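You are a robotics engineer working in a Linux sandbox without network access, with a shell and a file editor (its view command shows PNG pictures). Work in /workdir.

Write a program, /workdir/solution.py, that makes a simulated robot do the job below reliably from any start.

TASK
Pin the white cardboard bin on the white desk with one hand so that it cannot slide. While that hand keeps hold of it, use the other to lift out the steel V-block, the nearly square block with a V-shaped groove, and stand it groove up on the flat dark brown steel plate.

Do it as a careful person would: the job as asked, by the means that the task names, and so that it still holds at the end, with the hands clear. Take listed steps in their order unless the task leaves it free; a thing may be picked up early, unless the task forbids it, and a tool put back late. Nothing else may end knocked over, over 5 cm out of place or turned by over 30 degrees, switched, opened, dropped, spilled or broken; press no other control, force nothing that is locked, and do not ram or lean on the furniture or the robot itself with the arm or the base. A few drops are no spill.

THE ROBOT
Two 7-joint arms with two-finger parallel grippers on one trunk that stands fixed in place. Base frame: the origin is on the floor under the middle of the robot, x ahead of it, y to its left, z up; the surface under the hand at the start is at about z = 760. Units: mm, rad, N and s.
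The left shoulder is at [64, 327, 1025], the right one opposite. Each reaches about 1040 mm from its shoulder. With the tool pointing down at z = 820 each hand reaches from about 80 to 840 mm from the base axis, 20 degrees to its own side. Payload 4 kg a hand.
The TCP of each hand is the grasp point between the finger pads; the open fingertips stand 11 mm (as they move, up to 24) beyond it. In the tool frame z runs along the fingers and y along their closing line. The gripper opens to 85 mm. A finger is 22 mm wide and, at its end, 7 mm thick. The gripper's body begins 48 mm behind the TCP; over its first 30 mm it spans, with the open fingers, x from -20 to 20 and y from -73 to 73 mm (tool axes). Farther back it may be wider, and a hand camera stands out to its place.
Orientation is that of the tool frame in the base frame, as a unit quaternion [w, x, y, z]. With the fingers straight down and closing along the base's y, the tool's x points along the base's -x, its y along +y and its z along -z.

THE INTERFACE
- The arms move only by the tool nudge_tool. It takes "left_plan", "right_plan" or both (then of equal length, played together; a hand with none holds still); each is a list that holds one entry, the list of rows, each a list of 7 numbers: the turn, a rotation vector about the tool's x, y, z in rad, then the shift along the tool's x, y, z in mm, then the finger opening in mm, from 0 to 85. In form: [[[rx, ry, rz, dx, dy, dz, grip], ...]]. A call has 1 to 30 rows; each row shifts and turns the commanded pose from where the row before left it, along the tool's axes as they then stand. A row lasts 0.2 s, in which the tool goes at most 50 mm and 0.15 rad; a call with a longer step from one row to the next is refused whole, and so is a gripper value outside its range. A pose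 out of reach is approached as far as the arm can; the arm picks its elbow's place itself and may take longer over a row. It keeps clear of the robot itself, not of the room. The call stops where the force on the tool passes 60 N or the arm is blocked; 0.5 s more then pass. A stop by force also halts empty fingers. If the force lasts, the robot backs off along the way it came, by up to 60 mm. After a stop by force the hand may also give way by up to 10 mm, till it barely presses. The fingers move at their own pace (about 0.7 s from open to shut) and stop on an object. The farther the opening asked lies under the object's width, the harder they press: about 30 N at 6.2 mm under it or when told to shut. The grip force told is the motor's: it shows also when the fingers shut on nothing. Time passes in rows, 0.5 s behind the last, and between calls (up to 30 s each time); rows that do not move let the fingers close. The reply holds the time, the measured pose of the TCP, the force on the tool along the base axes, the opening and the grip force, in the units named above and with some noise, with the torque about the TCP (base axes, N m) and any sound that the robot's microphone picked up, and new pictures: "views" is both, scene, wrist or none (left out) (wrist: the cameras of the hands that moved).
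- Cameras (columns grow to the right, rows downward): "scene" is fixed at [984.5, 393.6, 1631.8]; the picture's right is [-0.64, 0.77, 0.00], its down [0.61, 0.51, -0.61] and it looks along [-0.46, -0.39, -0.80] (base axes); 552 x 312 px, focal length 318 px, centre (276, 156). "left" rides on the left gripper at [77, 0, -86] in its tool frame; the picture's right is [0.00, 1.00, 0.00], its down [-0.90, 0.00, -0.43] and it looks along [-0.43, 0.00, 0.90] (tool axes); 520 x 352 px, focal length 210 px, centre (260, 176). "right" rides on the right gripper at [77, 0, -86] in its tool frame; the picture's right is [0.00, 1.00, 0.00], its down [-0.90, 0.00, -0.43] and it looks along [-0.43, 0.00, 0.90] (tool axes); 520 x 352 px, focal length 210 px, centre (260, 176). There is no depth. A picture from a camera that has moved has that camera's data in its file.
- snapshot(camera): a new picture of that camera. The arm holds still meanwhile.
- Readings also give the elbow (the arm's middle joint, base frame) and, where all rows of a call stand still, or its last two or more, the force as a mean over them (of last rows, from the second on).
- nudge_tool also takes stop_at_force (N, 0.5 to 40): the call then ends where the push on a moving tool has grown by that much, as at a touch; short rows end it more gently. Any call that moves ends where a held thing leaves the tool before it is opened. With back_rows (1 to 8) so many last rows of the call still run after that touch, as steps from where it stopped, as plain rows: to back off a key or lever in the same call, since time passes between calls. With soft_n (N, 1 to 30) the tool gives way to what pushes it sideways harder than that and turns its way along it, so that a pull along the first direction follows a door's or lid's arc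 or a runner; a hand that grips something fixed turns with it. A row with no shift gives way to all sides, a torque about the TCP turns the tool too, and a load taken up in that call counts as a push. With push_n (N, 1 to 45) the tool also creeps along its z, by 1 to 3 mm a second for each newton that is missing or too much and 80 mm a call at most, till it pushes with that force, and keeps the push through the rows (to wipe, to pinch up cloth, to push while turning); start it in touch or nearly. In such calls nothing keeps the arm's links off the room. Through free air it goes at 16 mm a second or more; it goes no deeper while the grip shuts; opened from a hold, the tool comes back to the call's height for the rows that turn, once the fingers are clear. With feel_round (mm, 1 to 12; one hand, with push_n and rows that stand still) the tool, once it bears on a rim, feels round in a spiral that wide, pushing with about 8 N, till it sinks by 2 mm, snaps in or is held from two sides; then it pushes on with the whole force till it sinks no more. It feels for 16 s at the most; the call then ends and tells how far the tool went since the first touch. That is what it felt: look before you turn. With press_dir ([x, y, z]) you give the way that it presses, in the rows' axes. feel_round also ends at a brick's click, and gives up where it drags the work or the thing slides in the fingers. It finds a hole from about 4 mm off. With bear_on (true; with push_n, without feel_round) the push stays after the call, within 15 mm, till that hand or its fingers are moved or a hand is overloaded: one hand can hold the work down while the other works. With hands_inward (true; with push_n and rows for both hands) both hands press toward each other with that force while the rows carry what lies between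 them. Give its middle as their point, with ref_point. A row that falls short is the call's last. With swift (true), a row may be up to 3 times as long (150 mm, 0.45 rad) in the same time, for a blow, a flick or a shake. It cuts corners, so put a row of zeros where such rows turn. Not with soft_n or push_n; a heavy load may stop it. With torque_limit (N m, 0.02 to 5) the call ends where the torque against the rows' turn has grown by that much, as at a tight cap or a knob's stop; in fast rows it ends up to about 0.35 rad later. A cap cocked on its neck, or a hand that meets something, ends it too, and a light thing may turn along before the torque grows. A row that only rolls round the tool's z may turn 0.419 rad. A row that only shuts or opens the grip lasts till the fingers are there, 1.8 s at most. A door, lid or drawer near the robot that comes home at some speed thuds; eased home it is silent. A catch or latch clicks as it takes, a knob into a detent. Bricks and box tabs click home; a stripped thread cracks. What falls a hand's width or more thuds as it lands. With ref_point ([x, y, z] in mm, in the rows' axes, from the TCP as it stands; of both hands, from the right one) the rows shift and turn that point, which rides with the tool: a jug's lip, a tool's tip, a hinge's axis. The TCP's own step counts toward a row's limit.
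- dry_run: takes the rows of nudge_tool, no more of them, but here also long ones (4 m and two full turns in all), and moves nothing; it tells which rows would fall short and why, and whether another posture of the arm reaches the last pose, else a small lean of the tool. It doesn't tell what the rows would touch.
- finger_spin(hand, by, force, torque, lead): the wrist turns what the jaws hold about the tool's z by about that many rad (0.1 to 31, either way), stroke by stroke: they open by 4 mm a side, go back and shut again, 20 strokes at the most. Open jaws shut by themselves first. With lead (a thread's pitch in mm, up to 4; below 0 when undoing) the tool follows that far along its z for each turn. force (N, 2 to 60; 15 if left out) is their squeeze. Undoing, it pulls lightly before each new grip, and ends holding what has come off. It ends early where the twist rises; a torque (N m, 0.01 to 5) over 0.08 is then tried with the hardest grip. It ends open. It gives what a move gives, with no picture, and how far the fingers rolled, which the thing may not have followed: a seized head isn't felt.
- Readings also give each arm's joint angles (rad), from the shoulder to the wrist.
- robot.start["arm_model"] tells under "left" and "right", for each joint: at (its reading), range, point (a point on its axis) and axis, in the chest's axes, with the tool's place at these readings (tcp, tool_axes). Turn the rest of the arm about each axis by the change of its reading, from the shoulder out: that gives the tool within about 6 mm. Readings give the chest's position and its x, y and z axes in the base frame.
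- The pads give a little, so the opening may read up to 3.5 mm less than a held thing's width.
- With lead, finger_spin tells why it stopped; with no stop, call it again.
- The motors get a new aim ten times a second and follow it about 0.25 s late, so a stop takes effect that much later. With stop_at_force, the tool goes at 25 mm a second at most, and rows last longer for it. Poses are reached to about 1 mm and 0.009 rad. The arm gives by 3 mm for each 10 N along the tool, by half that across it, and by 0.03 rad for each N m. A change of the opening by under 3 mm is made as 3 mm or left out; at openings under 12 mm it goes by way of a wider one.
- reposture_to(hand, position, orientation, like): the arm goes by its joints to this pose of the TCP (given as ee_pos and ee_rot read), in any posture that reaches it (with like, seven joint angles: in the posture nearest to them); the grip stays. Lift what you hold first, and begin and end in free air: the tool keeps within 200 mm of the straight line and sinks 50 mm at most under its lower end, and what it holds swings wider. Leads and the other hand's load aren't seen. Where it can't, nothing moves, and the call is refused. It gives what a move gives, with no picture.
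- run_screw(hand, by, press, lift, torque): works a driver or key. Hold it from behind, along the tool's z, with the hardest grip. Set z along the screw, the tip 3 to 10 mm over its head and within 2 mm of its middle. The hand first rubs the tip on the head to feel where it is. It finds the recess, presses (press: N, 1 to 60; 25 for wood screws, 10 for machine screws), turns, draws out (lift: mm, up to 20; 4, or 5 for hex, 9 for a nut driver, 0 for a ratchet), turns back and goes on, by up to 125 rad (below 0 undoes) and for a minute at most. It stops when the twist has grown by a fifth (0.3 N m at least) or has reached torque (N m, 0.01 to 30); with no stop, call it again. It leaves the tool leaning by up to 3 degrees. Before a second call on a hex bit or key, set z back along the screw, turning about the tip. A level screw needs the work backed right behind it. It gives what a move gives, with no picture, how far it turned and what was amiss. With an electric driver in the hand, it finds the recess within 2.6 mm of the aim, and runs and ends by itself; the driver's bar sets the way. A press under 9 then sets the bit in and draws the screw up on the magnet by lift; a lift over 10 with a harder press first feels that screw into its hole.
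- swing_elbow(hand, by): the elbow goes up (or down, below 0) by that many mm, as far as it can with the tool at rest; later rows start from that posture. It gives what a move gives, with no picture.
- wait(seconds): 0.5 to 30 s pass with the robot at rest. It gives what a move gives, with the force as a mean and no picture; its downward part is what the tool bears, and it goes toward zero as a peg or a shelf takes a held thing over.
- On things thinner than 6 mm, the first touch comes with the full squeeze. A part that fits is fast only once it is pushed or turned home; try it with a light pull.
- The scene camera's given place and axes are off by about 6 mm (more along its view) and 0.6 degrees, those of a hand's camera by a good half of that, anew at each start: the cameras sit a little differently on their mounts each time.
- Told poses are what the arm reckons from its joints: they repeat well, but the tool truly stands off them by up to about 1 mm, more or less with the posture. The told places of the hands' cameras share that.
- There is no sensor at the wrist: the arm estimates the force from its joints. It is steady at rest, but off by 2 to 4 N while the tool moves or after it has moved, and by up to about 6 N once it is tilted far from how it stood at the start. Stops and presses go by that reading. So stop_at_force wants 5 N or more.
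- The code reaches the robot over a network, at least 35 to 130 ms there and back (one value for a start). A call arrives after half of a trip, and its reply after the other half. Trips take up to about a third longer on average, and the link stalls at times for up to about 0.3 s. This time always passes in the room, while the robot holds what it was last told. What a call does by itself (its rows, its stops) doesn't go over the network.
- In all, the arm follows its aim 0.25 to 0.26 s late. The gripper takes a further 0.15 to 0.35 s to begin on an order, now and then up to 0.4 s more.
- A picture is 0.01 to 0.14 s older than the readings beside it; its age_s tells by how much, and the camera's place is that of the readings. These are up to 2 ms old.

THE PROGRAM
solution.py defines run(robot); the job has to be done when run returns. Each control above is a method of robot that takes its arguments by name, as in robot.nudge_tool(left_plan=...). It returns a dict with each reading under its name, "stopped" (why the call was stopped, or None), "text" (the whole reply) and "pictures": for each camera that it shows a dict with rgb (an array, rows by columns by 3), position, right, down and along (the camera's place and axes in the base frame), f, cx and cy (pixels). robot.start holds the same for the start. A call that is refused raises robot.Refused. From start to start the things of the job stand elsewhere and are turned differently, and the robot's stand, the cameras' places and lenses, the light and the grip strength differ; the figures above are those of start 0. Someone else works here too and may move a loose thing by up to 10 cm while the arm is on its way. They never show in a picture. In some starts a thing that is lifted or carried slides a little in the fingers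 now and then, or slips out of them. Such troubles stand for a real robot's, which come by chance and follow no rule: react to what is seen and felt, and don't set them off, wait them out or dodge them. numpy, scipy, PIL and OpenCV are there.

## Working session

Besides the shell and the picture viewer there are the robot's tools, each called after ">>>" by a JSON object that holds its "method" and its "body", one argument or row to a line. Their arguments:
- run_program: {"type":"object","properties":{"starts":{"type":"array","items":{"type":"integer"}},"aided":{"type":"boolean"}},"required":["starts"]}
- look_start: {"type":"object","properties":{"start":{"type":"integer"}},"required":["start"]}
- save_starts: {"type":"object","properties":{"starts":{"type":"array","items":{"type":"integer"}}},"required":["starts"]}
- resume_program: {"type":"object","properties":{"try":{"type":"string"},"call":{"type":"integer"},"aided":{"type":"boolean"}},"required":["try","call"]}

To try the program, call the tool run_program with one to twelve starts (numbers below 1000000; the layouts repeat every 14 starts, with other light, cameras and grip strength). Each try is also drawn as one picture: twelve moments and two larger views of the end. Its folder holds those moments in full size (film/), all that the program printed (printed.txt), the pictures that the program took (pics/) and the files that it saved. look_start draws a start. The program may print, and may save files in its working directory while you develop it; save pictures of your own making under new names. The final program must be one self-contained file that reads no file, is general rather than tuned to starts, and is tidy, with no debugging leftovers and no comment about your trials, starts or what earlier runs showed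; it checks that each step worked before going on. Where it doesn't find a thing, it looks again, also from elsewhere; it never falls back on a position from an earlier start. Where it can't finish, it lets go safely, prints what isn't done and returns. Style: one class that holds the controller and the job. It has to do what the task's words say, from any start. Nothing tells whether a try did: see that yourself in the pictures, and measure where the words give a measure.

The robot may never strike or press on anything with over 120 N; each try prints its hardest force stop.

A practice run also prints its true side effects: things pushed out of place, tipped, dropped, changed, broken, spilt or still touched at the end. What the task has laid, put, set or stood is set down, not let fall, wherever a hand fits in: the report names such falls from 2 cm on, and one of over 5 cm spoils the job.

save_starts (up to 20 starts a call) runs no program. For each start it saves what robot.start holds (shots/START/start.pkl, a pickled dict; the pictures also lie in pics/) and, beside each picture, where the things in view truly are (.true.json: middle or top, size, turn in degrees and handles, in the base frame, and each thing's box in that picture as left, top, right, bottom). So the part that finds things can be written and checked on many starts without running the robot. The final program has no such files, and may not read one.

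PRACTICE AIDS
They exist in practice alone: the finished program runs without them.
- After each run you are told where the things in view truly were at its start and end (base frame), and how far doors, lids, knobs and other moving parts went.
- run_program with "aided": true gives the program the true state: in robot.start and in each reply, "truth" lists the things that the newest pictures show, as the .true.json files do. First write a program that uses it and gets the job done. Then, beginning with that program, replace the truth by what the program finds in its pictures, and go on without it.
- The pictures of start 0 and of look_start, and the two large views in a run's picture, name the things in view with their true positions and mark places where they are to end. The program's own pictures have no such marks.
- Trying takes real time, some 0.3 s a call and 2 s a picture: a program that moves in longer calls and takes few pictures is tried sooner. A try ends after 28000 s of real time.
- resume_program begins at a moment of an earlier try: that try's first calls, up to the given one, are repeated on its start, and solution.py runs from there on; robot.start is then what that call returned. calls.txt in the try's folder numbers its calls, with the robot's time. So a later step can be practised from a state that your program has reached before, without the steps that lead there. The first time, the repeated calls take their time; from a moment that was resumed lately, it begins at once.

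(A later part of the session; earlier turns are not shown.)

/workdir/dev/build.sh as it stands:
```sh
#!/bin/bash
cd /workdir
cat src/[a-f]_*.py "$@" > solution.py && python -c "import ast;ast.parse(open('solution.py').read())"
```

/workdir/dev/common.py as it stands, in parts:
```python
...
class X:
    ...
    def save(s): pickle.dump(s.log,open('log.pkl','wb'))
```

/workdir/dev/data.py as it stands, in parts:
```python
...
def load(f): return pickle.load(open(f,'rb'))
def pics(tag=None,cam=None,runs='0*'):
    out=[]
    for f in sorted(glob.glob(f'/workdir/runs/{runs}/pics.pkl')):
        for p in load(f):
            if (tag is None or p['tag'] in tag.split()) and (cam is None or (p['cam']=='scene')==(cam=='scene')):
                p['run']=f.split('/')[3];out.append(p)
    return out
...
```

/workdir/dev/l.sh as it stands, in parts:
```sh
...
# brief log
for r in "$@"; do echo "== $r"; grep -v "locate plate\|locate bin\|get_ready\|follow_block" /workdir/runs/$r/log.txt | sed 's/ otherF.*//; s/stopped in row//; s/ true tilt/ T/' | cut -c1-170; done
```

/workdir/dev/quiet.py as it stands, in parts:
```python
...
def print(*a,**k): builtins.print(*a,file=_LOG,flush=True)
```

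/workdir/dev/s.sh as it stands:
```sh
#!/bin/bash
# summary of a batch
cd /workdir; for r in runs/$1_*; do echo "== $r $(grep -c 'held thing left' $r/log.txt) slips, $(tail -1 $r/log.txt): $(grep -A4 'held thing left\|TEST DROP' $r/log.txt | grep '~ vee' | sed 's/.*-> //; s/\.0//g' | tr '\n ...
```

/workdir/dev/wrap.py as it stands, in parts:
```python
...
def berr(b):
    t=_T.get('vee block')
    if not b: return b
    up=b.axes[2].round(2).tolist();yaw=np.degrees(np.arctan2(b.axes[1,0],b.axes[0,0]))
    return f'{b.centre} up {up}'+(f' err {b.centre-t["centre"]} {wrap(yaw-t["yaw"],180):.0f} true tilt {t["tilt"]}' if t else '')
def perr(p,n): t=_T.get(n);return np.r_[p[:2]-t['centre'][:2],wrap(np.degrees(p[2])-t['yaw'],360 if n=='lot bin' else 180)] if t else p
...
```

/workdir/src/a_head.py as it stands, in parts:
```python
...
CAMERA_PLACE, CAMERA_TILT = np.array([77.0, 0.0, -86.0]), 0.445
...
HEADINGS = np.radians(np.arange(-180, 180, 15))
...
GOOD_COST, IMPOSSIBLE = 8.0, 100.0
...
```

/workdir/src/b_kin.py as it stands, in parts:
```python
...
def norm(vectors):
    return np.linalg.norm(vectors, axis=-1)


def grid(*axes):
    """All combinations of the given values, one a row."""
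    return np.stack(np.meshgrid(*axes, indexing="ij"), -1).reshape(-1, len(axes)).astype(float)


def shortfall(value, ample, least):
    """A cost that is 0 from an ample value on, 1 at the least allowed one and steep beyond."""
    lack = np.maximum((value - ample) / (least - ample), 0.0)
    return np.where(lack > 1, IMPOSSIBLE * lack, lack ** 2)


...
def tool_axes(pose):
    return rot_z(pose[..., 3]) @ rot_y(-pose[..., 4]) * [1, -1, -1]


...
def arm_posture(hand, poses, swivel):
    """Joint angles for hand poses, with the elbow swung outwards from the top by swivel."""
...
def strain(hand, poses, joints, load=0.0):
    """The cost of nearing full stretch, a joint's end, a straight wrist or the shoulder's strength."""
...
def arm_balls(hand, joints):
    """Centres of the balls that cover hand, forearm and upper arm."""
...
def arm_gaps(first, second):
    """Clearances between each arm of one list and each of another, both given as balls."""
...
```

```bash
cd /workdir && cp solution.py dev/solution_final_v1.py && cp -r src src_v4 && dev/build.sh dev/wrap.py && cat src/e_find.py
```

```text
BIN = Thing("bin", bin_model, BIN_HALF, 0, 2 * np.pi, 0.28)
PLATE = Thing("plate", plate_model, PLATE_HALF, 1, np.pi, 0.42)
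RESTING_AXES = [np.eye(3), rot_y(np.pi), rot_y(QUARTER), rot_y(QUARTER) @ rot_z(QUARTER)]


def tone_shares(views, points):
    """For each row of points, the shares of those in sight that look brown and that look dull."""
    counts = sum(sample(view.tones, project(view, points)[0]) for view in views).sum(1)
    return counts[:, :2] / np.maximum(counts[:, 2:], 1)


def spread(spots, yaws):
    """Places [x, y, z, yaw] for each spot with each yaw."""
    return np.c_[np.repeat(spots, len(yaws), 0), np.tile(yaws, len(spots))]


def spots_around(middle, reach, step):
    offsets = grid(*[np.arange(-reach, reach + 1, step)] * 2, [0])
    return offsets[norm(offsets) <= reach] + [middle[0], middle[1], DESK_Z]


def locate(thing, views, spots, step):
    """The best fit of bin or plate at spots that lie step apart, or None if none has its tone."""
    patch = spots_around([0, 0], 0.8 * thing.half.min(), 0.2 * thing.half.min()) * [1, 1, 0]
    spots = spots[tone_shares(views, spots[:, None] + patch)[:, thing.tone] > 0.45]
    if len(spots) == 0:
        return None
    turn = step / norm(thing.half)
    return best_fit(views, thing.model(2 * step), spread(spots, np.arange(0, thing.period, turn)),
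                    np.array([step, step, 0, turn]))


def relocate(thing, views, place, reach):
    """The best fit of bin or plate within reach of a known place."""
    turn = 3 / norm(thing.half)
    places = spread(spots_around(place, reach, 3), place[2] + turn * np.arange(-reach, reach + 1, 3) / 3)
    return best_fit(views, thing.model(10), places, np.array([3, 3, 0, turn]))


def fit_block(views, axes, places, steps):
    """The best fit of a block with the given axes at one of the places, and that block."""
    rough = best_fit(views, block_model(axes, 9), places, np.array(steps))
    fit = best_fit(views, block_model(axes, 4), rough.place[None], np.array(steps) / 3)
    return fit, Block(fit.place[:3], frames_of(fit.place[None])[0] @ axes)


def resting_points(scene, spots):
    """Where a block at each spot may rest: on desk, plate or bin floor, or on top of another part."""
    parts = to_world(scene.bin, scene.parts)
    tops = ((norm(spots[:, None, :2] - parts[:, :2]) < 15) * parts[:, 2]).max(1, initial=0)
    return np.vstack([at_height(spots, support_height(scene, spots)), at_height(spots, tops)[tops > 0]])


def fit_leaning(views, block):
    """The best fit of a block that leans on something, near one that was fitted lying flat."""
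    places = grid(*[[-6, 0, 6]] * 2, [0, 6], [-0.2, 0, 0.2], *[np.linspace(-0.6, 0.6, 7)] * 2)
    places[:, :3] += foot_of(block)
    places[:, 2] += np.abs((frames_of(places) @ block.axes)[:, 2]) @ BLOCK_HALF
    return fit_block(views, block.axes, places, [5, 5, 5, 0.175, 0.175, 0.175])


def locate_block(views, scene, spots):
    """The block at one of the spots, or None, and by how much it beats any other way for it to lie."""
    feet, flat = resting_points(scene, spots), []
    for axes in RESTING_AXES:
        centres = feet + np.abs(axes[2]) @ BLOCK_HALF * UP
        yaws = np.radians(np.arange(0, 180 if abs(axes[2, 2]) > 0.5 else 360, 10))
        flat.append(fit_block(views, axes, spread(centres, yaws), [5, 5, 0, 0.175])[1])
    flat.append(flat[-1]._replace(axes=rot_z(np.pi) @ flat[-1].axes))
    fits = sorted(((*fit_leaning(views, each), each) for each in flat), key=lambda fit: -fit[0].evidence)
    best, block, lying = fits[0]
    if best.evidence < 100:
        return None, 0.0
    rivals = [fit.evidence for fit, other, _ in fits if other.axes[:, 2] @ block.axes[:, 2] < 0.7]
    if lies_flat(scene, block):
        height = support_height(scene, block.centre) + np.abs(lying.axes[2]) @ BLOCK_HALF
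        block = confirm_block(views, Block(at_height(block.centre, height), lying.axes))
    return block, best.evidence - max(rivals, default=0.0)


def confirm_block(views, block):
    """The block measured anew, or None if it isn't seen close to where it is expected."""
    places = grid(*[np.arange(-12, 13, 4)] * 2, [0], np.arange(-0.3, 0.31, 0.15)) + [*block.centre, 0]
    fit, seen = fit_block(views, block.axes, places, [4, 4, 0, 0.15])
    return seen if fit.share > 0.36 and fit.evidence > 15 else None


def measure_parts(views, place, block):
    """Points on the top edges of the other parts in the bin, at the heights where the views agree."""
    xs, ys = (np.arange(-half, half, 2.0) for half in BIN_HALF - BIN_WALLS - 10)
    heights = np.arange(3.0, 56, 2)
    points = to_world(place, grid(xs, ys, heights)).reshape(len(xs), -1, 3)
    edges, sighted = [], 0
    for view in views:
        seen = sample(cv2.GaussianBlur(view.edges, (0, 0), 1), project(view, points)[0])
        roll = np.arctan2(view.axes[0, 1], view.axes[0, 0])
        edges.append(2.5 * (seen[..., 0] + 1j * seen[..., 1]) * np.exp(-2j * roll))
        sighted += seen[..., 2]
    agreement = np.abs(np.sum(edges, 0)) ** 2 - np.sum(np.abs(edges) ** 2, 0)
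    agreement /= np.maximum(sighted * (sighted - 1), 4)
    agreement[box_distance((at_height(points, block.centre[2]) - block.centre) @ block.axes, BLOCK_HALF) < 8] = 0
    agreement = agreement.reshape(len(xs), len(ys), -1)
    support = ndimage.gaussian_filter(agreement, (8, 8, 0))
    found = (support == support.max(2, keepdims=True)) & (support > 0.02) & (agreement > 0.16) & (heights > 6)
    filled = ndimage.distance_transform_edt(~np.pad(found.any(2), 10)) < 7
    cores = ndimage.distance_transform_edt(filled) > 11
    found &= ndimage.distance_transform_edt(~cores)[10:-10, 10:-10, None] < 8
    return grid(xs, ys, heights + 1)[found.ravel()][::3]
```

>>> {"method": "run_program", "body": {
  "starts": [5015,5022,5018,5021],
  "aided": true
}}

```text
start 5015: the program ran to its end; ended at 838 s after 186 calls; force stops 0; side effects: none; picture: runs/024_start5015/film.png
truly, at the start (base frame, mm): lot bin middle [794.0, 258.0, 805.0], turned -142.0 degrees; vee block middle [713.0, 273.0, 781.0], turned 152.0 degrees; steel plate middle [772.0, -282.0, 763.0], turned 50.0 degrees; shop towel middle [516.0, -366.0, 764.0], its own corners [[397.0, -284.0, 761.0], [396.0, -291.0, 762.0], [403.0, -290.0, 764.0], [408.0, -286.0, 765.0]], 27% lying open
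truly, at the end (base frame, mm): lot bin middle [797.0, 258.0, 805.0], turned -142.0 degrees; vee block middle [770.0, -283.0, 784.0], turned -90.0 degrees; steel plate middle [772.0, -282.0, 763.0], turned 50.0 degrees; shop towel middle [516.0, -366.0, 764.0], its own corners [[397.0, -284.0, 761.0], [396.0, -291.0, 762.0], [403.0, -290.0, 764.0], [408.0, -286.0, 765.0]], 27% lying open; strap clamp middle [741.0, 345.0, 771.0], turned -44.0 degrees; chuck jaw middle [802.0, 374.0, 781.0], turned -76.0 degrees; strap clamp middle [797.0, 151.0, 771.0], turned -35.0 degrees
Letting go, because the V-block was lost from sight.
The V-block stands groove up on the plate.

start 5022: the program ran to its end; ended at 163 s after 54 calls; force stops 0; side effects: none; picture: runs/024_start5022/film.png
truly, at the start (base frame, mm): lot bin middle [746.0, 174.0, 805.0], turned -10.0 degrees; vee block middle [788.0, 103.0, 781.0], turned -77.0 degrees; steel plate middle [856.0, -160.0, 763.0], turned 98.0 degrees; chuck jaw middle [683.0, 253.0, 781.0], turned -115.0 degrees; chuck jaw middle [656.0, 101.0, 781.0], turned 55.0 degrees; strap clamp middle [718.0, 75.0, 771.0], turned 87.0 degrees; strap clamp middle [826.0, 244.0, 771.0], turned 96.0 degrees
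truly, at the end (base frame, mm): lot bin middle [747.0, 174.0, 805.0], turned -11.0 degrees; vee block middle [857.0, -159.0, 784.0], turned -105.0 degrees; steel plate middle [856.0, -160.0, 763.0], turned 98.0 degrees; chuck jaw middle [684.0, 254.0, 781.0], turned -115.0 degrees; chuck jaw middle [656.0, 102.0, 781.0], turned 55.0 degrees; shop towel middle [816.0, -365.0, 764.0], its own corners [[697.0, -284.0, 761.0], [696.0, -291.0, 762.0], [703.0, -290.0, 764.0], [708.0, -286.0, 765.0]], 27% lying open; strap clamp middle [827.0, 244.0, 771.0], turned 96.0 degrees; strap clamp middle [718.0, 75.0, 771.0], turned 87.0 degrees
The V-block stands groove up on the plate.

start 5018: the program ran to its end; ended at 189 s after 65 calls; force stops 0; side effects: none; picture: runs/024_start5018/film.png
truly, at the start (base frame, mm): lot bin middle [835.0, 110.0, 805.0], turned 101.0 degrees; vee block middle [886.0, 175.0, 781.0], turned 35.0 degrees; steel plate middle [787.0, -164.0, 763.0], turned 85.0 degrees
truly, at the end (base frame, mm): lot bin middle [836.0, 108.0, 805.0], turned 101.0 degrees; vee block middle [787.0, -164.0, 784.0], turned -30.0 degrees; steel plate middle [787.0, -164.0, 763.0], turned 85.0 degrees; shop towel middle [766.0, -416.0, 764.0], its own corners [[647.0, -334.0, 761.0], [646.0, -341.0, 762.0], [653.0, -340.0, 764.0], [658.0, -336.0, 765.0]], 27% lying open; strap clamp middle [742.0, 157.0, 771.0], turned -152.0 degrees
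The V-block stands groove up on the plate.

start 5021: the program ran to its end; ended at 201 s after 65 calls; force stops 0; side effects: none; picture: runs/024_start5021/film.png
truly, at the start (base frame, mm): lot bin middle [907.0, 170.0, 805.0], turned 99.0 degrees; vee block middle [960.0, 233.0, 781.0], turned 33.0 degrees; steel plate middle [689.0, -91.0, 763.0], turned -166.0 degrees
truly, at the end (base frame, mm): lot bin middle [907.0, 169.0, 805.0], turned 99.0 degrees; vee block middle [635.0, -82.0, 784.0], turned -30.0 degrees; steel plate middle [689.0, -91.0, 763.0], turned -166.0 degrees; shop towel middle [766.0, -416.0, 764.0], its own corners [[647.0, -334.0, 761.0], [646.0, -341.0, 762.0], [653.0, -340.0, 764.0], [658.0, -336.0, 765.0]], 27% lying open; strap clamp middle [814.0, 221.0, 771.0], turned -154.0 degrees
The V-block stands groove up on the plate.
```

```bash
cd /workdir && ls runs/024_start5015 && grep -v "locate plate\|locate bin" runs/024_start5015/log.txt | sed 's/ otherF.*//; s/stopped in row//; s/ true tilt/ T/' | cut -c1-190; dev/s.sh 024
```

```text
calls.txt
film
film.png
log.txt
pics
pics.pkl
printed.txt
solution.py
   22 get_ready [ 2.2 -1.8  2.5] [-1.5  1.5 -5.4]
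   45 locate_block 4 316/0.53 121/0.44 7/0.51 111/0.41 59/0.36 lead 195 [714.7 274.8 781. ] up [0.0, 0.0, 1.0] err [1.7 1.8 0. ] 0 T 0
   45 survey [3.1 1.8 0.7] [-3.1 -1.3 -0.5] [714.7 274.8 781. ] up [0.0, 0.0, 1.0] err [1.7 1.8 0. ] 0 T 0 431
   45 best_plan 14.3 left [844, 67, 852, 39, 40] 0.2
   88 hover right 0.2 0.67
   96 pin_bin [844, 68, 852, 38, 40] F [-3.6, -3.0, 6.7] open 5.9
   96 all_transfers slide13 lift9 (1.45, [713, 273, 795, 51, 15], [773, 243, 795, 45, 15], 71)
  111 confirm_block 82/0.56 [712.7 274.9 781. ] up [0.0, 0.0, 1.0] err [-0.3  1.9  0. ] -0 T 0
  118 take_hold True [711, 273, 796, 50, 15] F [1.2, 1.0, 1.6] open 50.4
  122 slide [774, 244, 796, 45, 15] F [2.7, 1.0, 0.5] open 50.4
  126   ~ vee block [713.0, 273.0, 781.0] 152.0 -> [773.0, 243.0, 781.0] 136.0 0
  130 locate_block 2 174/0.55 110/0.56 -10/0.27 68/0.46 67/0.46 lead 64 [774.1 245.  781. ] up [0.0, 0.0, 1.0] err [1.1 2.  0. ] 0 T 0
  130 follow_block [774.1 245.  781. ] up [0.0, 0.0, 1.0] err [1.1 2.  0. ] 0 T 0
  130 all_transfers lift9 (1.45, [769, 250, 788, -44, 60], [715, -302, 791, -45, 60], 59)
  153 confirm_block 72/0.63 [775.4 242.2 781. ] up [0.0, 0.0, 1.0] err [ 1.4 -0.8  0. ] 1 T 0
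  161 take_hold True [770, 247, 789, -44, 60] F [0.0, -2.3, 2.1] open 44.0
  170   ~ vee block [774.0, 243.0, 781.0] 136.0 -> [719.0, -305.0, 829.0] 135.0 4
  170   STOP carry  18 (left hand): touch [[713.9, -302.8, 794.1]]
  176 carry True [714, -303, 794, -45, 60] F [0.2, 0.0, -3.7] open 44.0
  180   ~ vee block [719.0, -305.0, 829.0] 135.0 -> [719.0, -307.0, 784.0] 135.0 0
  184 locate_block 2 60/0.40 5/0.32 3/0.31 11/0.35 14/0.36 lead 0 None
  184 locate_block 3 44/0.35 9/0.32 6/0.32 24/0.35 16/0.33 lead 0 None
  184 locate_block 4 48/0.34 0/0.00 0/0.00 33/0.35 43/0.36 lead 0 None
  184 locate_block 5 216/0.73 181/0.73 170/0.65 189/0.69 212/0.69 lead 27 [ 444.9 -233.3  792. ] up [0.31, -0.08, 0.95] err [-274.1   73.7    8. ] 36 T 0
  184 follow_block [ 444.9 -233.3  792. ] up [0.31, -0.08, 0.95] err [-274.1   73.7    8. ] 36 T 0
  184 find_path NONE left [446, -226, 844, -99, 60] [715, -302, 842, -45, 65]
  184 all_transfers lift9 (0.2, [446, -226, 799, -99, 60], [778, -227, 797, -30, 65], 77)
  279 move MISS aim left [2, 1, -3, 0, 0]
  279 hover left 0.2 -0.44
  279 confirm_block -19/0.00 None
  284 locate_block 2 0/0.00 0/0.00 0/0.00 0/0.00 0/0.00 lead 0 None
  297 locate_block 3 -44/0.00 -29/0.24 -51/0.00 -40/0.00 -42/0.00 lead 0 None
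  320 locate_block 4 0/0.00 0/0.00 0/0.00 0/0.00 0/0.00 lead 0 None
  352 locate_block 5 39/1.07 20/1.10 26/0.92 19/1.17 23/1.16 lead 0 None
  352 PRINT Letting go, because the V-block was lost from sight.
  407 get_ready [ 2.2 -1.8  2.5] [-1.5  1.5 -5.4]
  431 locate_block 4 -84/0.25 6/0.59 6/0.58 10/0.31 -23/0.27 lead 0 None
  460 locate_block 5 0/0.32 4/0.31 4/0.35 -1/0.25 0/0.43 lead 0 None
  499 locate_block 2 5/0.54 6/0.48 16/0.58 6/0.45 4/0.85 lead 0 None
  517 locate_block 3 8/0.55 14/0.51 16/0.61 1/0.42 6/0.71 lead 0 None
  546 locate_block 4 7/0.52 12/0.54 15/0.44 1/0.37 5/0.69 lead 0 None
  580 locate_block 5 5/0.41 4/0.36 6/0.37 4/0.39 3/0.39 lead 0 None
  617 locate_block 2 173/0.56 97/0.53 15/0.48 26/0.36 53/0.41 lead 76 [ 719.8 -308.2  784. ] up [0.0, 0.0, 1.0] err [ 0.8 -1.2  0. ] -1 T 0
  617 survey [3.  1.4 0.5] [-3.  -1.2 -0.4] [ 719.8 -308.2  784. ] up [0.0, 0.0, 1.0] err [ 0.8 -1.2  0. ] -1 T 0 442
  617 best_plan 4.0 right [681, 213, 852, 128, 0] 0.2
  668 pin_bin [678, 210, 852, 128, 0] F [-6.1, -0.8, 8.5] open 3.5
  668 all_transfers lift4 (1.45, [719, -309, 793, 44, 5], [768, -283, 793, -30, 5], 65)
  675   ~ vee block [719.0, -307.0, 784.0] 135.0 -> [765.0, -306.0, 784.0] 137.0 0
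  675 confirm_block -24/0.23 None
  681 locate_block 2 244/0.66 114/0.57 -6/0.28 91/0.53 82/0.49 lead 130 [ 764.2 -308.1  784. ] up [0.0, 0.0, 1.0] err [-0.8 -2.1  0. ] -0 T 0
  681 follow_block [ 764.2 -308.1  784. ] up [0.0, 0.0, 1.0] err [-0.8 -2.1  0. ] -0 T 0
  681 all_transfers lift4 (1.45, [764, -309, 793, -133, -5], [772, -284, 793, -180, -5], 65)
  700 confirm_block 81/0.53 [ 765.2 -305.9  784. ] up [0.0, 0.0, 1.0] err [0.2 0.1 0. ] -1 T 0
  707 take_hold True [765, -306, 793, -134, -5] F [0.4, 1.5, 0.5] open 49.9
  716   STOP carry  15 (right hand): the held thing left the tool [[729.2, -250.6, 828.2]]
  722 carry False [729, -251, 828, 112, 5] F [1.6, 3.9, 2.9] open 0.0
  725   ~ vee block [765.0, -306.0, 784.0] 137.0 -> [714.0, -225.0, 783.0] -18.0 9
  728 locate_block 2 225/0.62 103/0.53 12/0.32 85/0.50 103/0.52 lead 121 [ 716.2 -226.6  778.9] up [0.15, -0.07, 0.99] err [ 2.2 -1.6 -4.1] -0 T 9
  728 follow_block [ 716.2 -226.6  778.9] up [0.15, -0.07, 0.99] err [ 2.2 -1.6 -4.1] -0 T 9
  728 all_transfers lift4 (1.45, [716, -227, 787, 72, 0], [772, -284, 796, -15, 5], 71)
  743 confirm_block 67/0.58 [ 714.4 -227.8  778.9] up [0.15, -0.07, 0.99] err [ 0.4 -2.8 -4.1] -0 T 9
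  750 take_hold True [715, -228, 788, 72, 0] F [0.3, 3.1, 0.7] open 49.9
  756   ~ vee block [714.0, -225.0, 783.0] -18.0 -> [774.0, -284.0, 834.0] -105.0 4
  761 move MISS carry right [1, -1, 6, 0, 0]
  761 carry False [773, -284, 792, -15, 5] F [1.8, -0.1, 4.0] open 49.9
  764 move MISS release right [1, 0, -6, 0, 0]
  766   ~ vee block [774.0, -284.0, 834.0] -105.0 -> [775.0, -285.0, 784.0] -105.0 0
  768 locate_block 2 162/0.54 50/0.42 -4/0.29 47/0.40 29/0.36 lead 112 [ 773.9 -285.   784. ] up [0.0, 0.0, 1.0] err [-1.1  0.   0. ] -1 T 0
  768 follow_block [ 773.9 -285.   784. ] up [0.0, 0.0, 1.0] err [-1.1  0.   0. ] -1 T 0
  768 all_transfers lift4 (1.45, [773, -285, 793, 164, -5], [769, -283, 793, -180, -5], 65)
  788 confirm_block 52/0.45 [ 775.5 -284.9  784. ] up [0.0, 0.0, 1.0] err [0.5 0.1 0. ] -0 T 0
  795 take_hold True [775, -284, 793, 165, -5] F [1.8, 1.0, -1.3] open 49.9
  799   ~ vee block [775.0, -285.0, 784.0] -105.0 -> [768.0, -283.0, 829.0] -90.0 0
  799   STOP carry  19 (right hand): touch [[770.1, -282.9, 793.2]]
  805 carry True [769, -283, 793, -180, -5] F [0.3, 1.6, -4.1] open 49.9
  810   ~ vee block [768.0, -283.0, 829.0] -90.0 -> [770.0, -283.0, 784.0] -90.0 0
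  815 locate_block 2 173/0.56 76/0.48 37/0.52 69/0.47 45/0.40 lead 97 [ 770.8 -284.9  784. ] up [0.0, 0.0, 1.0] err [ 0.8 -1.9  0. ] -0 T 0
  815 follow_block [ 770.8 -284.9  784. ] up [0.0, 0.0, 1.0] err [ 0.8 -1.9  0. ] -0 T 0
  815 PRINT The V-block stands groove up on the plate.
  838 cpu 670
== runs/024_start5015 1 slips,   838 cpu 670: [714, -225, 783] -18 9;
   88 hover right 0.2 0.67
  184 find_path NONE left [446, -226, 844, -99, 60] [715, -302, 842, -45, 65]
  279 move MISS aim left [2, 1, -3, 0, 0]
  279 hover left 0.2 -0.44
  352 PRINT Letting go, because the V-block was lost from sight.
  761 move MISS carry right [1, -1, 6, 0, 0]
== runs/024_start5018 0 slips,   189 cpu 77: 
== runs/024_start5021 0 slips,   201 cpu 77: 
== runs/024_start5022 0 slips,   162 cpu 66: 
```

```bash
cd /workdir && cat src/d_see.py; cat dev/env.py; cat dev/tloc.py
```

```text
# ---------------------------------------------------------------- vision

def project(view, points):
    """Pixel positions of points, and their depths."""
    local = (points - view.origin) @ view.axes
    depth = np.maximum(local[..., 2:], 1.0)
    return view.focal * local[..., :2] / depth + view.middle, depth[..., 0]


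def sample(image, pixels):
    """An image's values at a two-dimensional array of pixel positions; 0 outside it."""
    return cv2.remap(image, pixels.astype(np.float32), None, cv2.INTER_LINEAR)


def edge_map(rgb):
    """Thin edges as strength times the cosine and sine of twice their direction."""
    logs = np.log(cv2.GaussianBlur(rgb, (0, 0), 0.8) + 25)
    slopes = np.gradient(logs, axis=1) + 1j * np.gradient(logs, axis=0)
    squares = (slopes ** 2).mean(2)
    size, angle = np.sqrt(np.abs(squares)).astype(np.float32), np.angle(squares)
    pixels = np.dstack(np.indices(size.shape)[::-1])
    across = np.dstack([np.cos(angle / 2), np.sin(angle / 2)])
    beside = [sample(size, pixels + step * across) for step in (-1, 1, -3, 3)]
    rise = np.maximum(size - (beside[2] + beside[3]) / 2, 0) * (size > np.maximum(*beside[:2]))
    strength = rise ** 2 / (rise ** 2 + (2 * np.median(size) + 0.004) ** 2)
    return -strength[..., None] * np.dstack([np.cos(angle), np.sin(angle)])


def tone_map(rgb):
    """Which pixels are brown like the bin's floor, and which dark and dull like the plate."""
    rgb = cv2.GaussianBlur(rgb, (0, 0), 1) + 3
    whiteness = rgb.min(2)
    logs = np.log(rgb / np.median(rgb[whiteness >= np.percentile(whiteness, 90)], 0))
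    light, warmth = logs.mean(2), logs[..., 0] - logs[..., 2]
    return np.dstack([warmth > 0.22, (np.abs(warmth - 0.1) < 0.35) & (light < -0.17)])


def make_view(picture, shift=0.0, solids=()):
    """A picture made ready for measuring; the convex solids (corner points) hide parts of it."""
    rgb = picture["rgb"].astype(np.float32)
    axes = np.column_stack([picture[name] for name in ("right", "down", "along")])
    view = View(np.add(picture["position"], shift), axes, picture["f"],
                np.array([picture["cx"], picture["cy"]]) - 0.5, None, None)
    free = np.ones(rgb.shape[:2], np.float32)
    for corners in solids:
        pixels, depths = project(view, corners)
        if depths.min() > 8:
            cv2.fillConvexPoly(free, cv2.convexHull(pixels.astype(np.int32)), 0)
    free = cv2.erode(free, np.ones((7, 7)))
    edges, tones = (np.dstack([layers * free[..., None], free]).astype(np.float32)
                    for layers in (edge_map(rgb), tone_map(rgb)))
    return view._replace(edges=edges, tones=tones)


def wireframe(edges, spacing):
    """Samples along edges (start, end, two face normals, how many must face the eye, weight)."""
    rows = []
    for start, end, first, second, needed, weight in edges:
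        count = int(norm(np.subtract(end, start)) / spacing) + 1
        step = np.subtract(end, start) / count
        rows += [np.r_[start + (i + 0.5) * step, step * weight, first, second, needed] for i in range(count)]
    return np.array(rows, np.float32)


def block_model(axes, spacing):
    """The wireframe of a block with the given axes; its top edges count most."""
    length, width, height = BLOCK_HALF
    top = np.abs(axes[2]) @ BLOCK_HALF
    profile = np.array([(-width, -height), (width, -height), (width, height), (GROOVE_HALF, height),
                        (0, height - GROOVE_DEPTH), (-GROOVE_HALF, height), (-width, height)])
    corners = profile @ axes.T[1:]
    along, across, groove = axes.T
    normals = [-across, -groove, across, groove, groove, groove, groove, -across]
    edges = []
    for i, corner in enumerate(corners):
        faces = (groove + across, groove - across, 2) if i == 4 else (normals[i], normals[i + 1], 1)
        edges.append((corner - length * along, corner + length * along, *faces))
        edges += [(corners[i - 1] + length * end, corner + length * end, normals[i], end, 1)
                  for end in (along, -along)]
    return wireframe([(*edge, 1.0 if max(edge[0][2], edge[1][2]) > top - 1 else 0.4)
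                      for edge in edges], spacing)


def plate_model(spacing):
    corners = rectangle(PLATE_HALF, PLATE_Z - DESK_Z)
    return wireframe([(corners[i - 1], corners[i], UP, UP, 0, 1.0) for i in range(4)], spacing)


def bin_model(spacing):
    """The bin's wireframe: the rim, and the corners and foot of the walls inside and outside."""
    edges = []
    for half, floor, facing in ((BIN_HALF, 1.0, 1), (BIN_HALF - BIN_WALLS, 5.0, -1)):
        feet = rectangle(half, floor)
        tops = np.c_[feet[:, :2], side_height(feet[:, 1])]
        rim = np.insert(tops, [2, 4], [[x, BIN_SLOPE_Y, BIN_HEIGHT] for x in (half[0], -half[0])], 0)
        normals = facing * np.array([[-1, 0, 0], [0, -1, 0], [1, 0, 0], [0, 1, 0], [-1, 0, 0]])
        needed, weight = (1, 0.35) if facing > 0 else (2, 1.0)
        edges += [(rim[i - 1], rim[i], UP, UP, 0, weight) for i in range(6)]
        edges += [(feet[i - 1], feet[i], normals[i], normals[i], 2, weight) for i in range(4)]
        edges += [(feet[i], tops[i], normals[i], normals[i + 1], needed, weight) for i in range(4)]
    return wireframe(edges, spacing)


def pads_model(opening):
    """The edges of the finger pads that the hand camera sees, in the tool frame."""
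    lines = np.array([[(11, 1, -26.5), (11, 1, 9)], [(11, 7.5, -26.5), (11, 7.5, 9)],
                      [(11, 1, 10), (11, 7.5, 10)], [(-11, 0, -26), (-11, 0, 7)],
                      [(-8, 0, 11), (8, 0, 11)]]) + [0, opening / 2, -2]
    return wireframe([(*line * [1, side, 1], UP, UP, 0, 3.0 if i == 2 else 1.0)
                      for i, line in enumerate(lines) for side in (-1, 1)], 2)


def frames_of(places):
    """The rotations of places [x, y, z, yaw] or [x, y, z, yaw, pitch, roll]."""
    return Rotation.from_euler("ZYX"[:places.shape[1] - 3], places[:, 3:]).as_matrix()


def match(views, model, places, blur):
    """How much of the model's edges is found, and how much is in sight, at places [x, y, z, yaw]."""
    found, sighted = np.zeros((2, len(places)))
    points, steps, first, second = np.split(model[:, :12], 4, 1)
    for view in views:
        sigma = max(blur * view.focal / norm(places[:, :3].mean(0) - view.origin), 0.9)
        edges = cv2.GaussianBlur(view.edges, (0, 0), sigma)
        for start in range(0, len(places), 2000):
            batch = slice(start, start + 2000)
            frames = frames_of(places[batch]).transpose(0, 2, 1).astype(np.float32)
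            eyes = np.einsum("nij,nj->ni", frames, view.origin - places[batch, :3]).astype(np.float32)
            rays = points - eyes[:, None]
            to_camera = frames @ view.axes.astype(np.float32)
            spots, ways = rays @ to_camera, steps @ to_camera
            depth = np.maximum(spots[..., 2], 1)
            u, v = spots[..., 0] / depth, spots[..., 1] / depth
            du, dv = ways[..., 0] - ways[..., 2] * u, ways[..., 1] - ways[..., 2] * v
            facing = sum(np.einsum("nsi,si->ns", rays, normal) < -0.1 * depth for normal in (first, second))
            length = np.hypot(du, dv) + 1e-6
            seen = sample(edges, np.dstack([u, v]) * view.focal + view.middle.astype(np.float32))
            agreement = (seen[..., 0] * (du * du - dv * dv) + seen[..., 1] * 2 * du * dv) / length ** 2
            length *= facing >= model[:, 12]
            found[batch] += (length * np.clip(2.5 * sigma * agreement, -1, 1)).sum(1)
            sighted[batch] += (length * seen[..., 2]).sum(1)
    return found, sighted


def best_fit(views, model, places, steps, tries=12):
    """Refines the best of the places, which lie steps apart, till the model fits the views."""
    def evidence(candidates):
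        found, sighted = match(views, model, candidates, 0.6 * steps[0])
        return found - 0.3 * sighted, found / (sighted + 1e-6)

    scores, kept = evidence(places)[0], []
    while len(kept) < tries and np.isfinite(scores.max()):
        kept.append(places[scores.argmax()])
        scores[(np.abs(places - kept[-1]) <= 1.5 * steps).all(1)] = -np.inf
    moves = grid(*[[-1, 0, 1] if step else [0] for step in steps])
    while steps[0] > 0.3:
        steps = 0.7 * steps
        candidates = np.array(kept)[:, None] + moves * steps
        scores = evidence(candidates.reshape(-1, len(steps)))[0].reshape(len(kept), -1)
        order = np.argsort(-scores.max(1))[:len(kept) * 3 // 4 + 1]
        kept = candidates[order, scores.argmax(1)[order]]
    return Fit(kept[0], *np.ravel(evidence(kept[:1])))


import os;os.environ["OMP_NUM_THREADS"]=os.environ["OPENBLAS_NUM_THREADS"]="1"
import sys,time;sys.path.insert(0,'/workdir/dev')
from data import *
for _f in 'a_head b_kin c_plan d_see e_find'.split(): exec(compile(open(f'/workdir/src/{_f}.py').read(),_f,'exec'))
np.set_printoptions(precision=1,suppress=True,linewidth=200)
def P(p): return np.r_[p[:3],np.degrees(p[3:])].round().astype(int).tolist()
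def tool(p,h=None):
    h=h or p['cam'];q=p['state'][h+'_ee_rot'];return np.array(p['state'][h+'_ee_pos']),Rotation.from_quat([*q[1:],q[0]]).as_matrix()
def calib(ps):
    vs=[]
    for p in ps:
        t,R=tool(p);v=make_view(p);vs.append(v._replace(origin=(v.origin-t)@R,axes=R.T@v.axes))
    r=np.arange(-10.5,11,1.5)
    return best_fit(vs,pads_model(85.2),grid(r,r,r,[0]),np.array([1.5,1.5,1.5,0]))
@functools.lru_cache(None)
def offset(run,h): return calib([p for p in pics('start home','hand',run) if p['cam']==h]).place[:3]
CUBE=grid(*[[-1,1]]*3)
def solids(p):
    out=[]
    for h in SIDE:
        t,R=tool(p,h);m,hf=gripper_boxes(p['state'][h+'_opening']);c=m[:,None]+hf[:,None]*CUBE
        out+=list(np.vstack([c,c*[1,-1,1]])@R.T+t)
        if h!=p['cam']: out+=list((arm_balls(h,np.array(p['state'][h+'_joint angles']))[:,None]+BALL_RADII[:,None,None]*CUBE*.8)[11:])
    return out
def V(p,cal=True):
    return make_view(p,-tool(p)[1]@offset(p['run'],p['cam']) if cal and p['cam']!='scene' else 0.,solids(p))
def draw(v,rgb,model,place,k=2,col=(0,255,0)):
    im=cv2.resize(rgb,None,fx=k,fy=k,interpolation=cv2.INTER_CUBIC) if rgb.shape[0]<400 else rgb
    R=rot_z(place[3]);X=model[:,:3]@R.T+place[:3];u,d=project(v,X);ray=(X-v.origin)@R
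    vis=((ray*model[:,6:9]).sum(1)<-.1*d)*1+((ray*model[:,9:12]).sum(1)<-.1*d)>=model[:,12]
    for a in u[vis]: cv2.circle(im,tuple(((a+.5)*k-.5).round().astype(int).tolist()),1,col,-1)
    return im
exec(open('/workdir/dev/env.py').read())
def W(p): return make_view(p,-tool(p)[1]@p['err'],solids(p))
_fl=fit_leaning;F=[]
def fit_leaning(v,b):
    r=_fl(v,b);F.append('%.0f/%.2f'%r[0][1:]);return r
def test(g,spot,reach,sc,label):
    t=g[-1]['T']['vee block'];F.clear();t0=time.time();b,lead=locate_block([W(p) for p in g],sc,spots_around(spot,reach,5))
    print(g[0]['run'],label,len(g),'T',t['tilt'],'dist %.0f'%norm(np.subtract(t['centre'][:2],spot[:2])),*F,'lead %.0f'%lead,b and (b.centre-t['centre'],b.axes[2].round(2).tolist(),round(wrap(np.degrees(np.arctan2(b.axes[1,0],b.axes[0,0]))-t['yaw'],360))),'%.0fs'%(time.time()-t0),flush=True)
if __name__=='__main__':
  for runs in sys.argv[1:]:
    for f in sorted(glob.glob(f'/workdir/runs/{runs}/pics.pkl')):
        ps=pics(None,None,f.split('/')[3]);scs=[p['scene'] for p in ps if p['scene'][2] is not None]
        if not scs: continue
        sc=Scene(*scs[0]);idx=[i for i,p in enumerate(ps) if p['cam']=='scene' and p['tag']=='survey']
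        for i in idx[:2]: test(ps[i+4:i+8],sc.bin,185,sc,'survey')
```

```bash
cd /workdir && cat > /tmp/a.py <<'E'
import pickle,numpy as np
from PIL import Image
ps=pickle.load(open('runs/024_start5015/pics.pkl','rb'))
sel=[p for p in ps if 179<p['state']['time_s']<186]
for p in sel: print(p['cam'],p['tag'],p['state']['time_s'],p['state']['left_ee_pos'],p['state']['left_ee_rot'],np.round(p['position']),np.round(p['along'],2))
m=np.hstack([p['rgb'] for p in sel[:3]])
Image.fromarray((255*(m/255.)**.7).astype(np.uint8)).save('/tmp/a.png')
E
python /tmp/a.py; sed -n '/^def find_path/,$p' src/c_plan.py | tail -22
```

```text
left follow_block 179.9 [713.6, -302.7, 839.5] [0.191, 0.8, -0.333, 0.462] [ 688. -276.  949.] [ 0.4  -0.4  -0.82]
left follow_block 183.6 [532.8, -134.6, 918.7] [0.246, 0.755, -0.433, 0.427] [ 517. -103. 1029.] [ 0.28 -0.48 -0.83]
left follow_block 183.6 [532.8, -134.6, 918.7] [0.246, 0.755, -0.433, 0.427] [ 517. -104. 1029.] [ 0.28 -0.48 -0.83]
left follow_block 183.6 [532.8, -134.6, 918.7] [0.246, 0.755, -0.433, 0.427] [ 517. -104. 1029.] [ 0.28 -0.48 -0.83]
left follow_block 183.6 [532.8, -134.6, 918.7] [0.246, 0.755, -0.433, 0.427] [ 517. -104. 1029.] [ 0.28 -0.48 -0.83]

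    radii = BALL_RADII.copy()
    if loaded:
        radii[0] += 12
        underneath = cKDTree(np.vstack([other_arm[:len(HAND_BALLS)], to_world(scene.bin, scene.parts)])[:, :2])
    random = np.random.default_rng(0)
    turn = wrap(end[3] - start[3])
    bearable = np.maximum(IMPOSSIBLE, 1.02 * costs_of(np.array([[start, start]]))[1][0])
    for heading in start[3] + np.array([turn, turn - np.copysign(2 * np.pi, turn), turn]):
        kept = np.linspace(start, [*end[:3], heading, end[4]], 4)[None]
        for scale in (1, 0.8, 0.5, 0.3, 0.2, 0.1, 0.05):
            corners = kept[np.arange(160) % len(kept)]
            shifts = random.normal(size=(160, 2, 5)) * random.random((160, 1, 1)) * [170, 170, 90, 0.6, 0.3]
            corners[len(kept):, 1:3] += scale * shifts[len(kept):]
            costs, risks = costs_of(corners)
            order = np.argsort(costs)[:8]
            kept = corners[order]
        if (risks[order[0]] < bearable).all():
            return kept[0]
    return None
```

View /tmp/a.png

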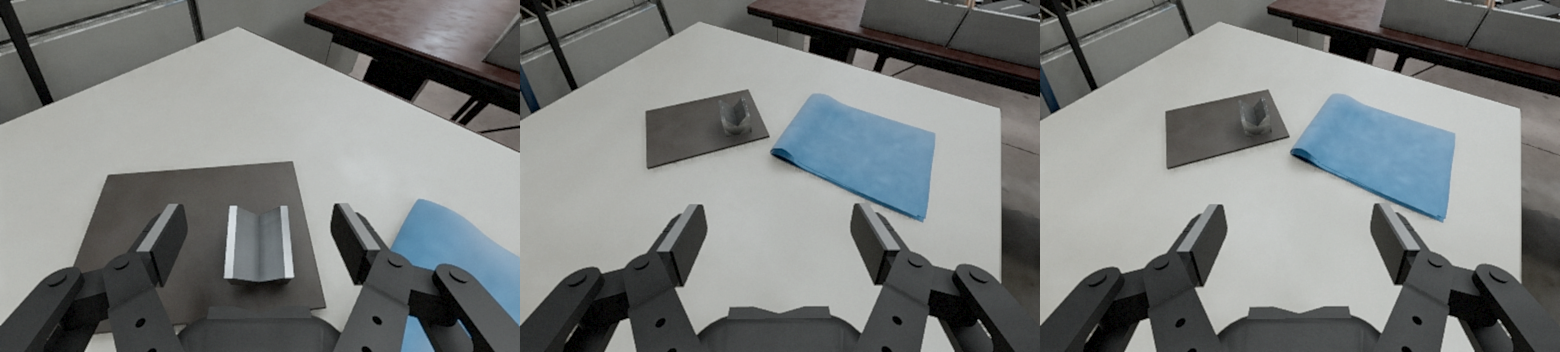

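```bash
cd /workdir && cat dev/ed.py; grep -h "STOP carry.*touch" runs/01[89]_*/log.txt runs/02[014]_*/log.txt | awk '{print $4}' | sort -n | uniq -c | tr '\n' ' '; echo; grep -c "MISS carry" runs/01[89]_*/log.txt runs/02[014]_*/log.txt | grep -v ":0"; grep -h -B1 "follow_block" runs/01[8]_*/log.txt runs/02[014]_*/log.txt | grep locate_block | awk '{print $3}' | sort | uniq -c; ls -la runs/*/pics.pkl | wc -l
cat > /tmp/b.py <<'E'
exec(open('/workdir/dev/env.py').read())
def cells(hand,swivel,target,height,aim,other):
    options = grid(np.linspace(-0.75, 0.75, 11), np.linspace(-0.75, 0.75, 11), HEADINGS[::2])
    slants, headings = options[:, :2], options[:, 2]
    ahead = -(slants * np.c_[np.cos(headings), np.sin(headings)]).sum(1)
    rays = height * np.c_[slants, np.ones(len(slants))]
    poses = np.c_[target + rays, headings, CAMERA_TILT + np.arctan(ahead) +aim]
    poses[:, :3] -= tool_axes(poses) @ CAMERA_PLACE
    joints = arm_posture(hand, poses, swivel)
    c=strain(hand, poses, joints)+ 2 * shortfall(arm_gaps(arm_balls(hand, joints), other[None])[:, 0], 90, 25)
    ok=c<IMPOSSIBLE
    return len({tuple(s) for s in slants[ok].round(2)}), round(float(norm(slants[ok]).min(initial=9)),2)
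other=arm_balls('right',arm_posture('right',np.array([844,67,852,.68,.7]),.2))
for tg in ([719,-307],[740,-330],[690,-360],[635,-82]):
  for h in (270,220):
    print(tg,h,[cells('left',1.45,np.r_[tg,760.],h,a,other) for a in (-.22,0,.22)])
E
python /tmp/b.py
```

```text
def sub(f,a,b,n=1):
    f='/workdir/'+f;s=open(f).read();assert a in s,(f,a);open(f,'w').write(s.replace(a,b,n))
def between(f,a,b,new):
    f='/workdir/'+f;s=open(f).read();i=s.index(a);j=s.index(b,i) if b else len(s);open(f,'w').write(s[:i]+new+s[j:])
     33 stopped 
runs/020_start128/log.txt:1
runs/020_start136/log.txt:2
runs/024_start5015/log.txt:1
     12 2
      3 3
      1 4
      2 5
104
[719, -307] 270 [(2, 0.96), (4, 0.81), (8, 0.62)]
[719, -307] 220 [(9, 0.75), (12, 0.64), (24, 0.42)]
[740, -330] 270 [(0, 9.0), (3, 0.87), (7, 0.67)]
[740, -330] 220 [(5, 0.85), (13, 0.64), (24, 0.47)]
[690, -360] 270 [(2, 0.96), (5, 0.85), (10, 0.54)]
[690, -360] 220 [(8, 0.75), (13, 0.64), (25, 0.42)]
[635, -82] 270 [(42, 0.3), (44, 0.3), (43, 0.21)]
[635, -82] 220 [(45, 0.21), (50, 0.15), (58, 0.15)]
```

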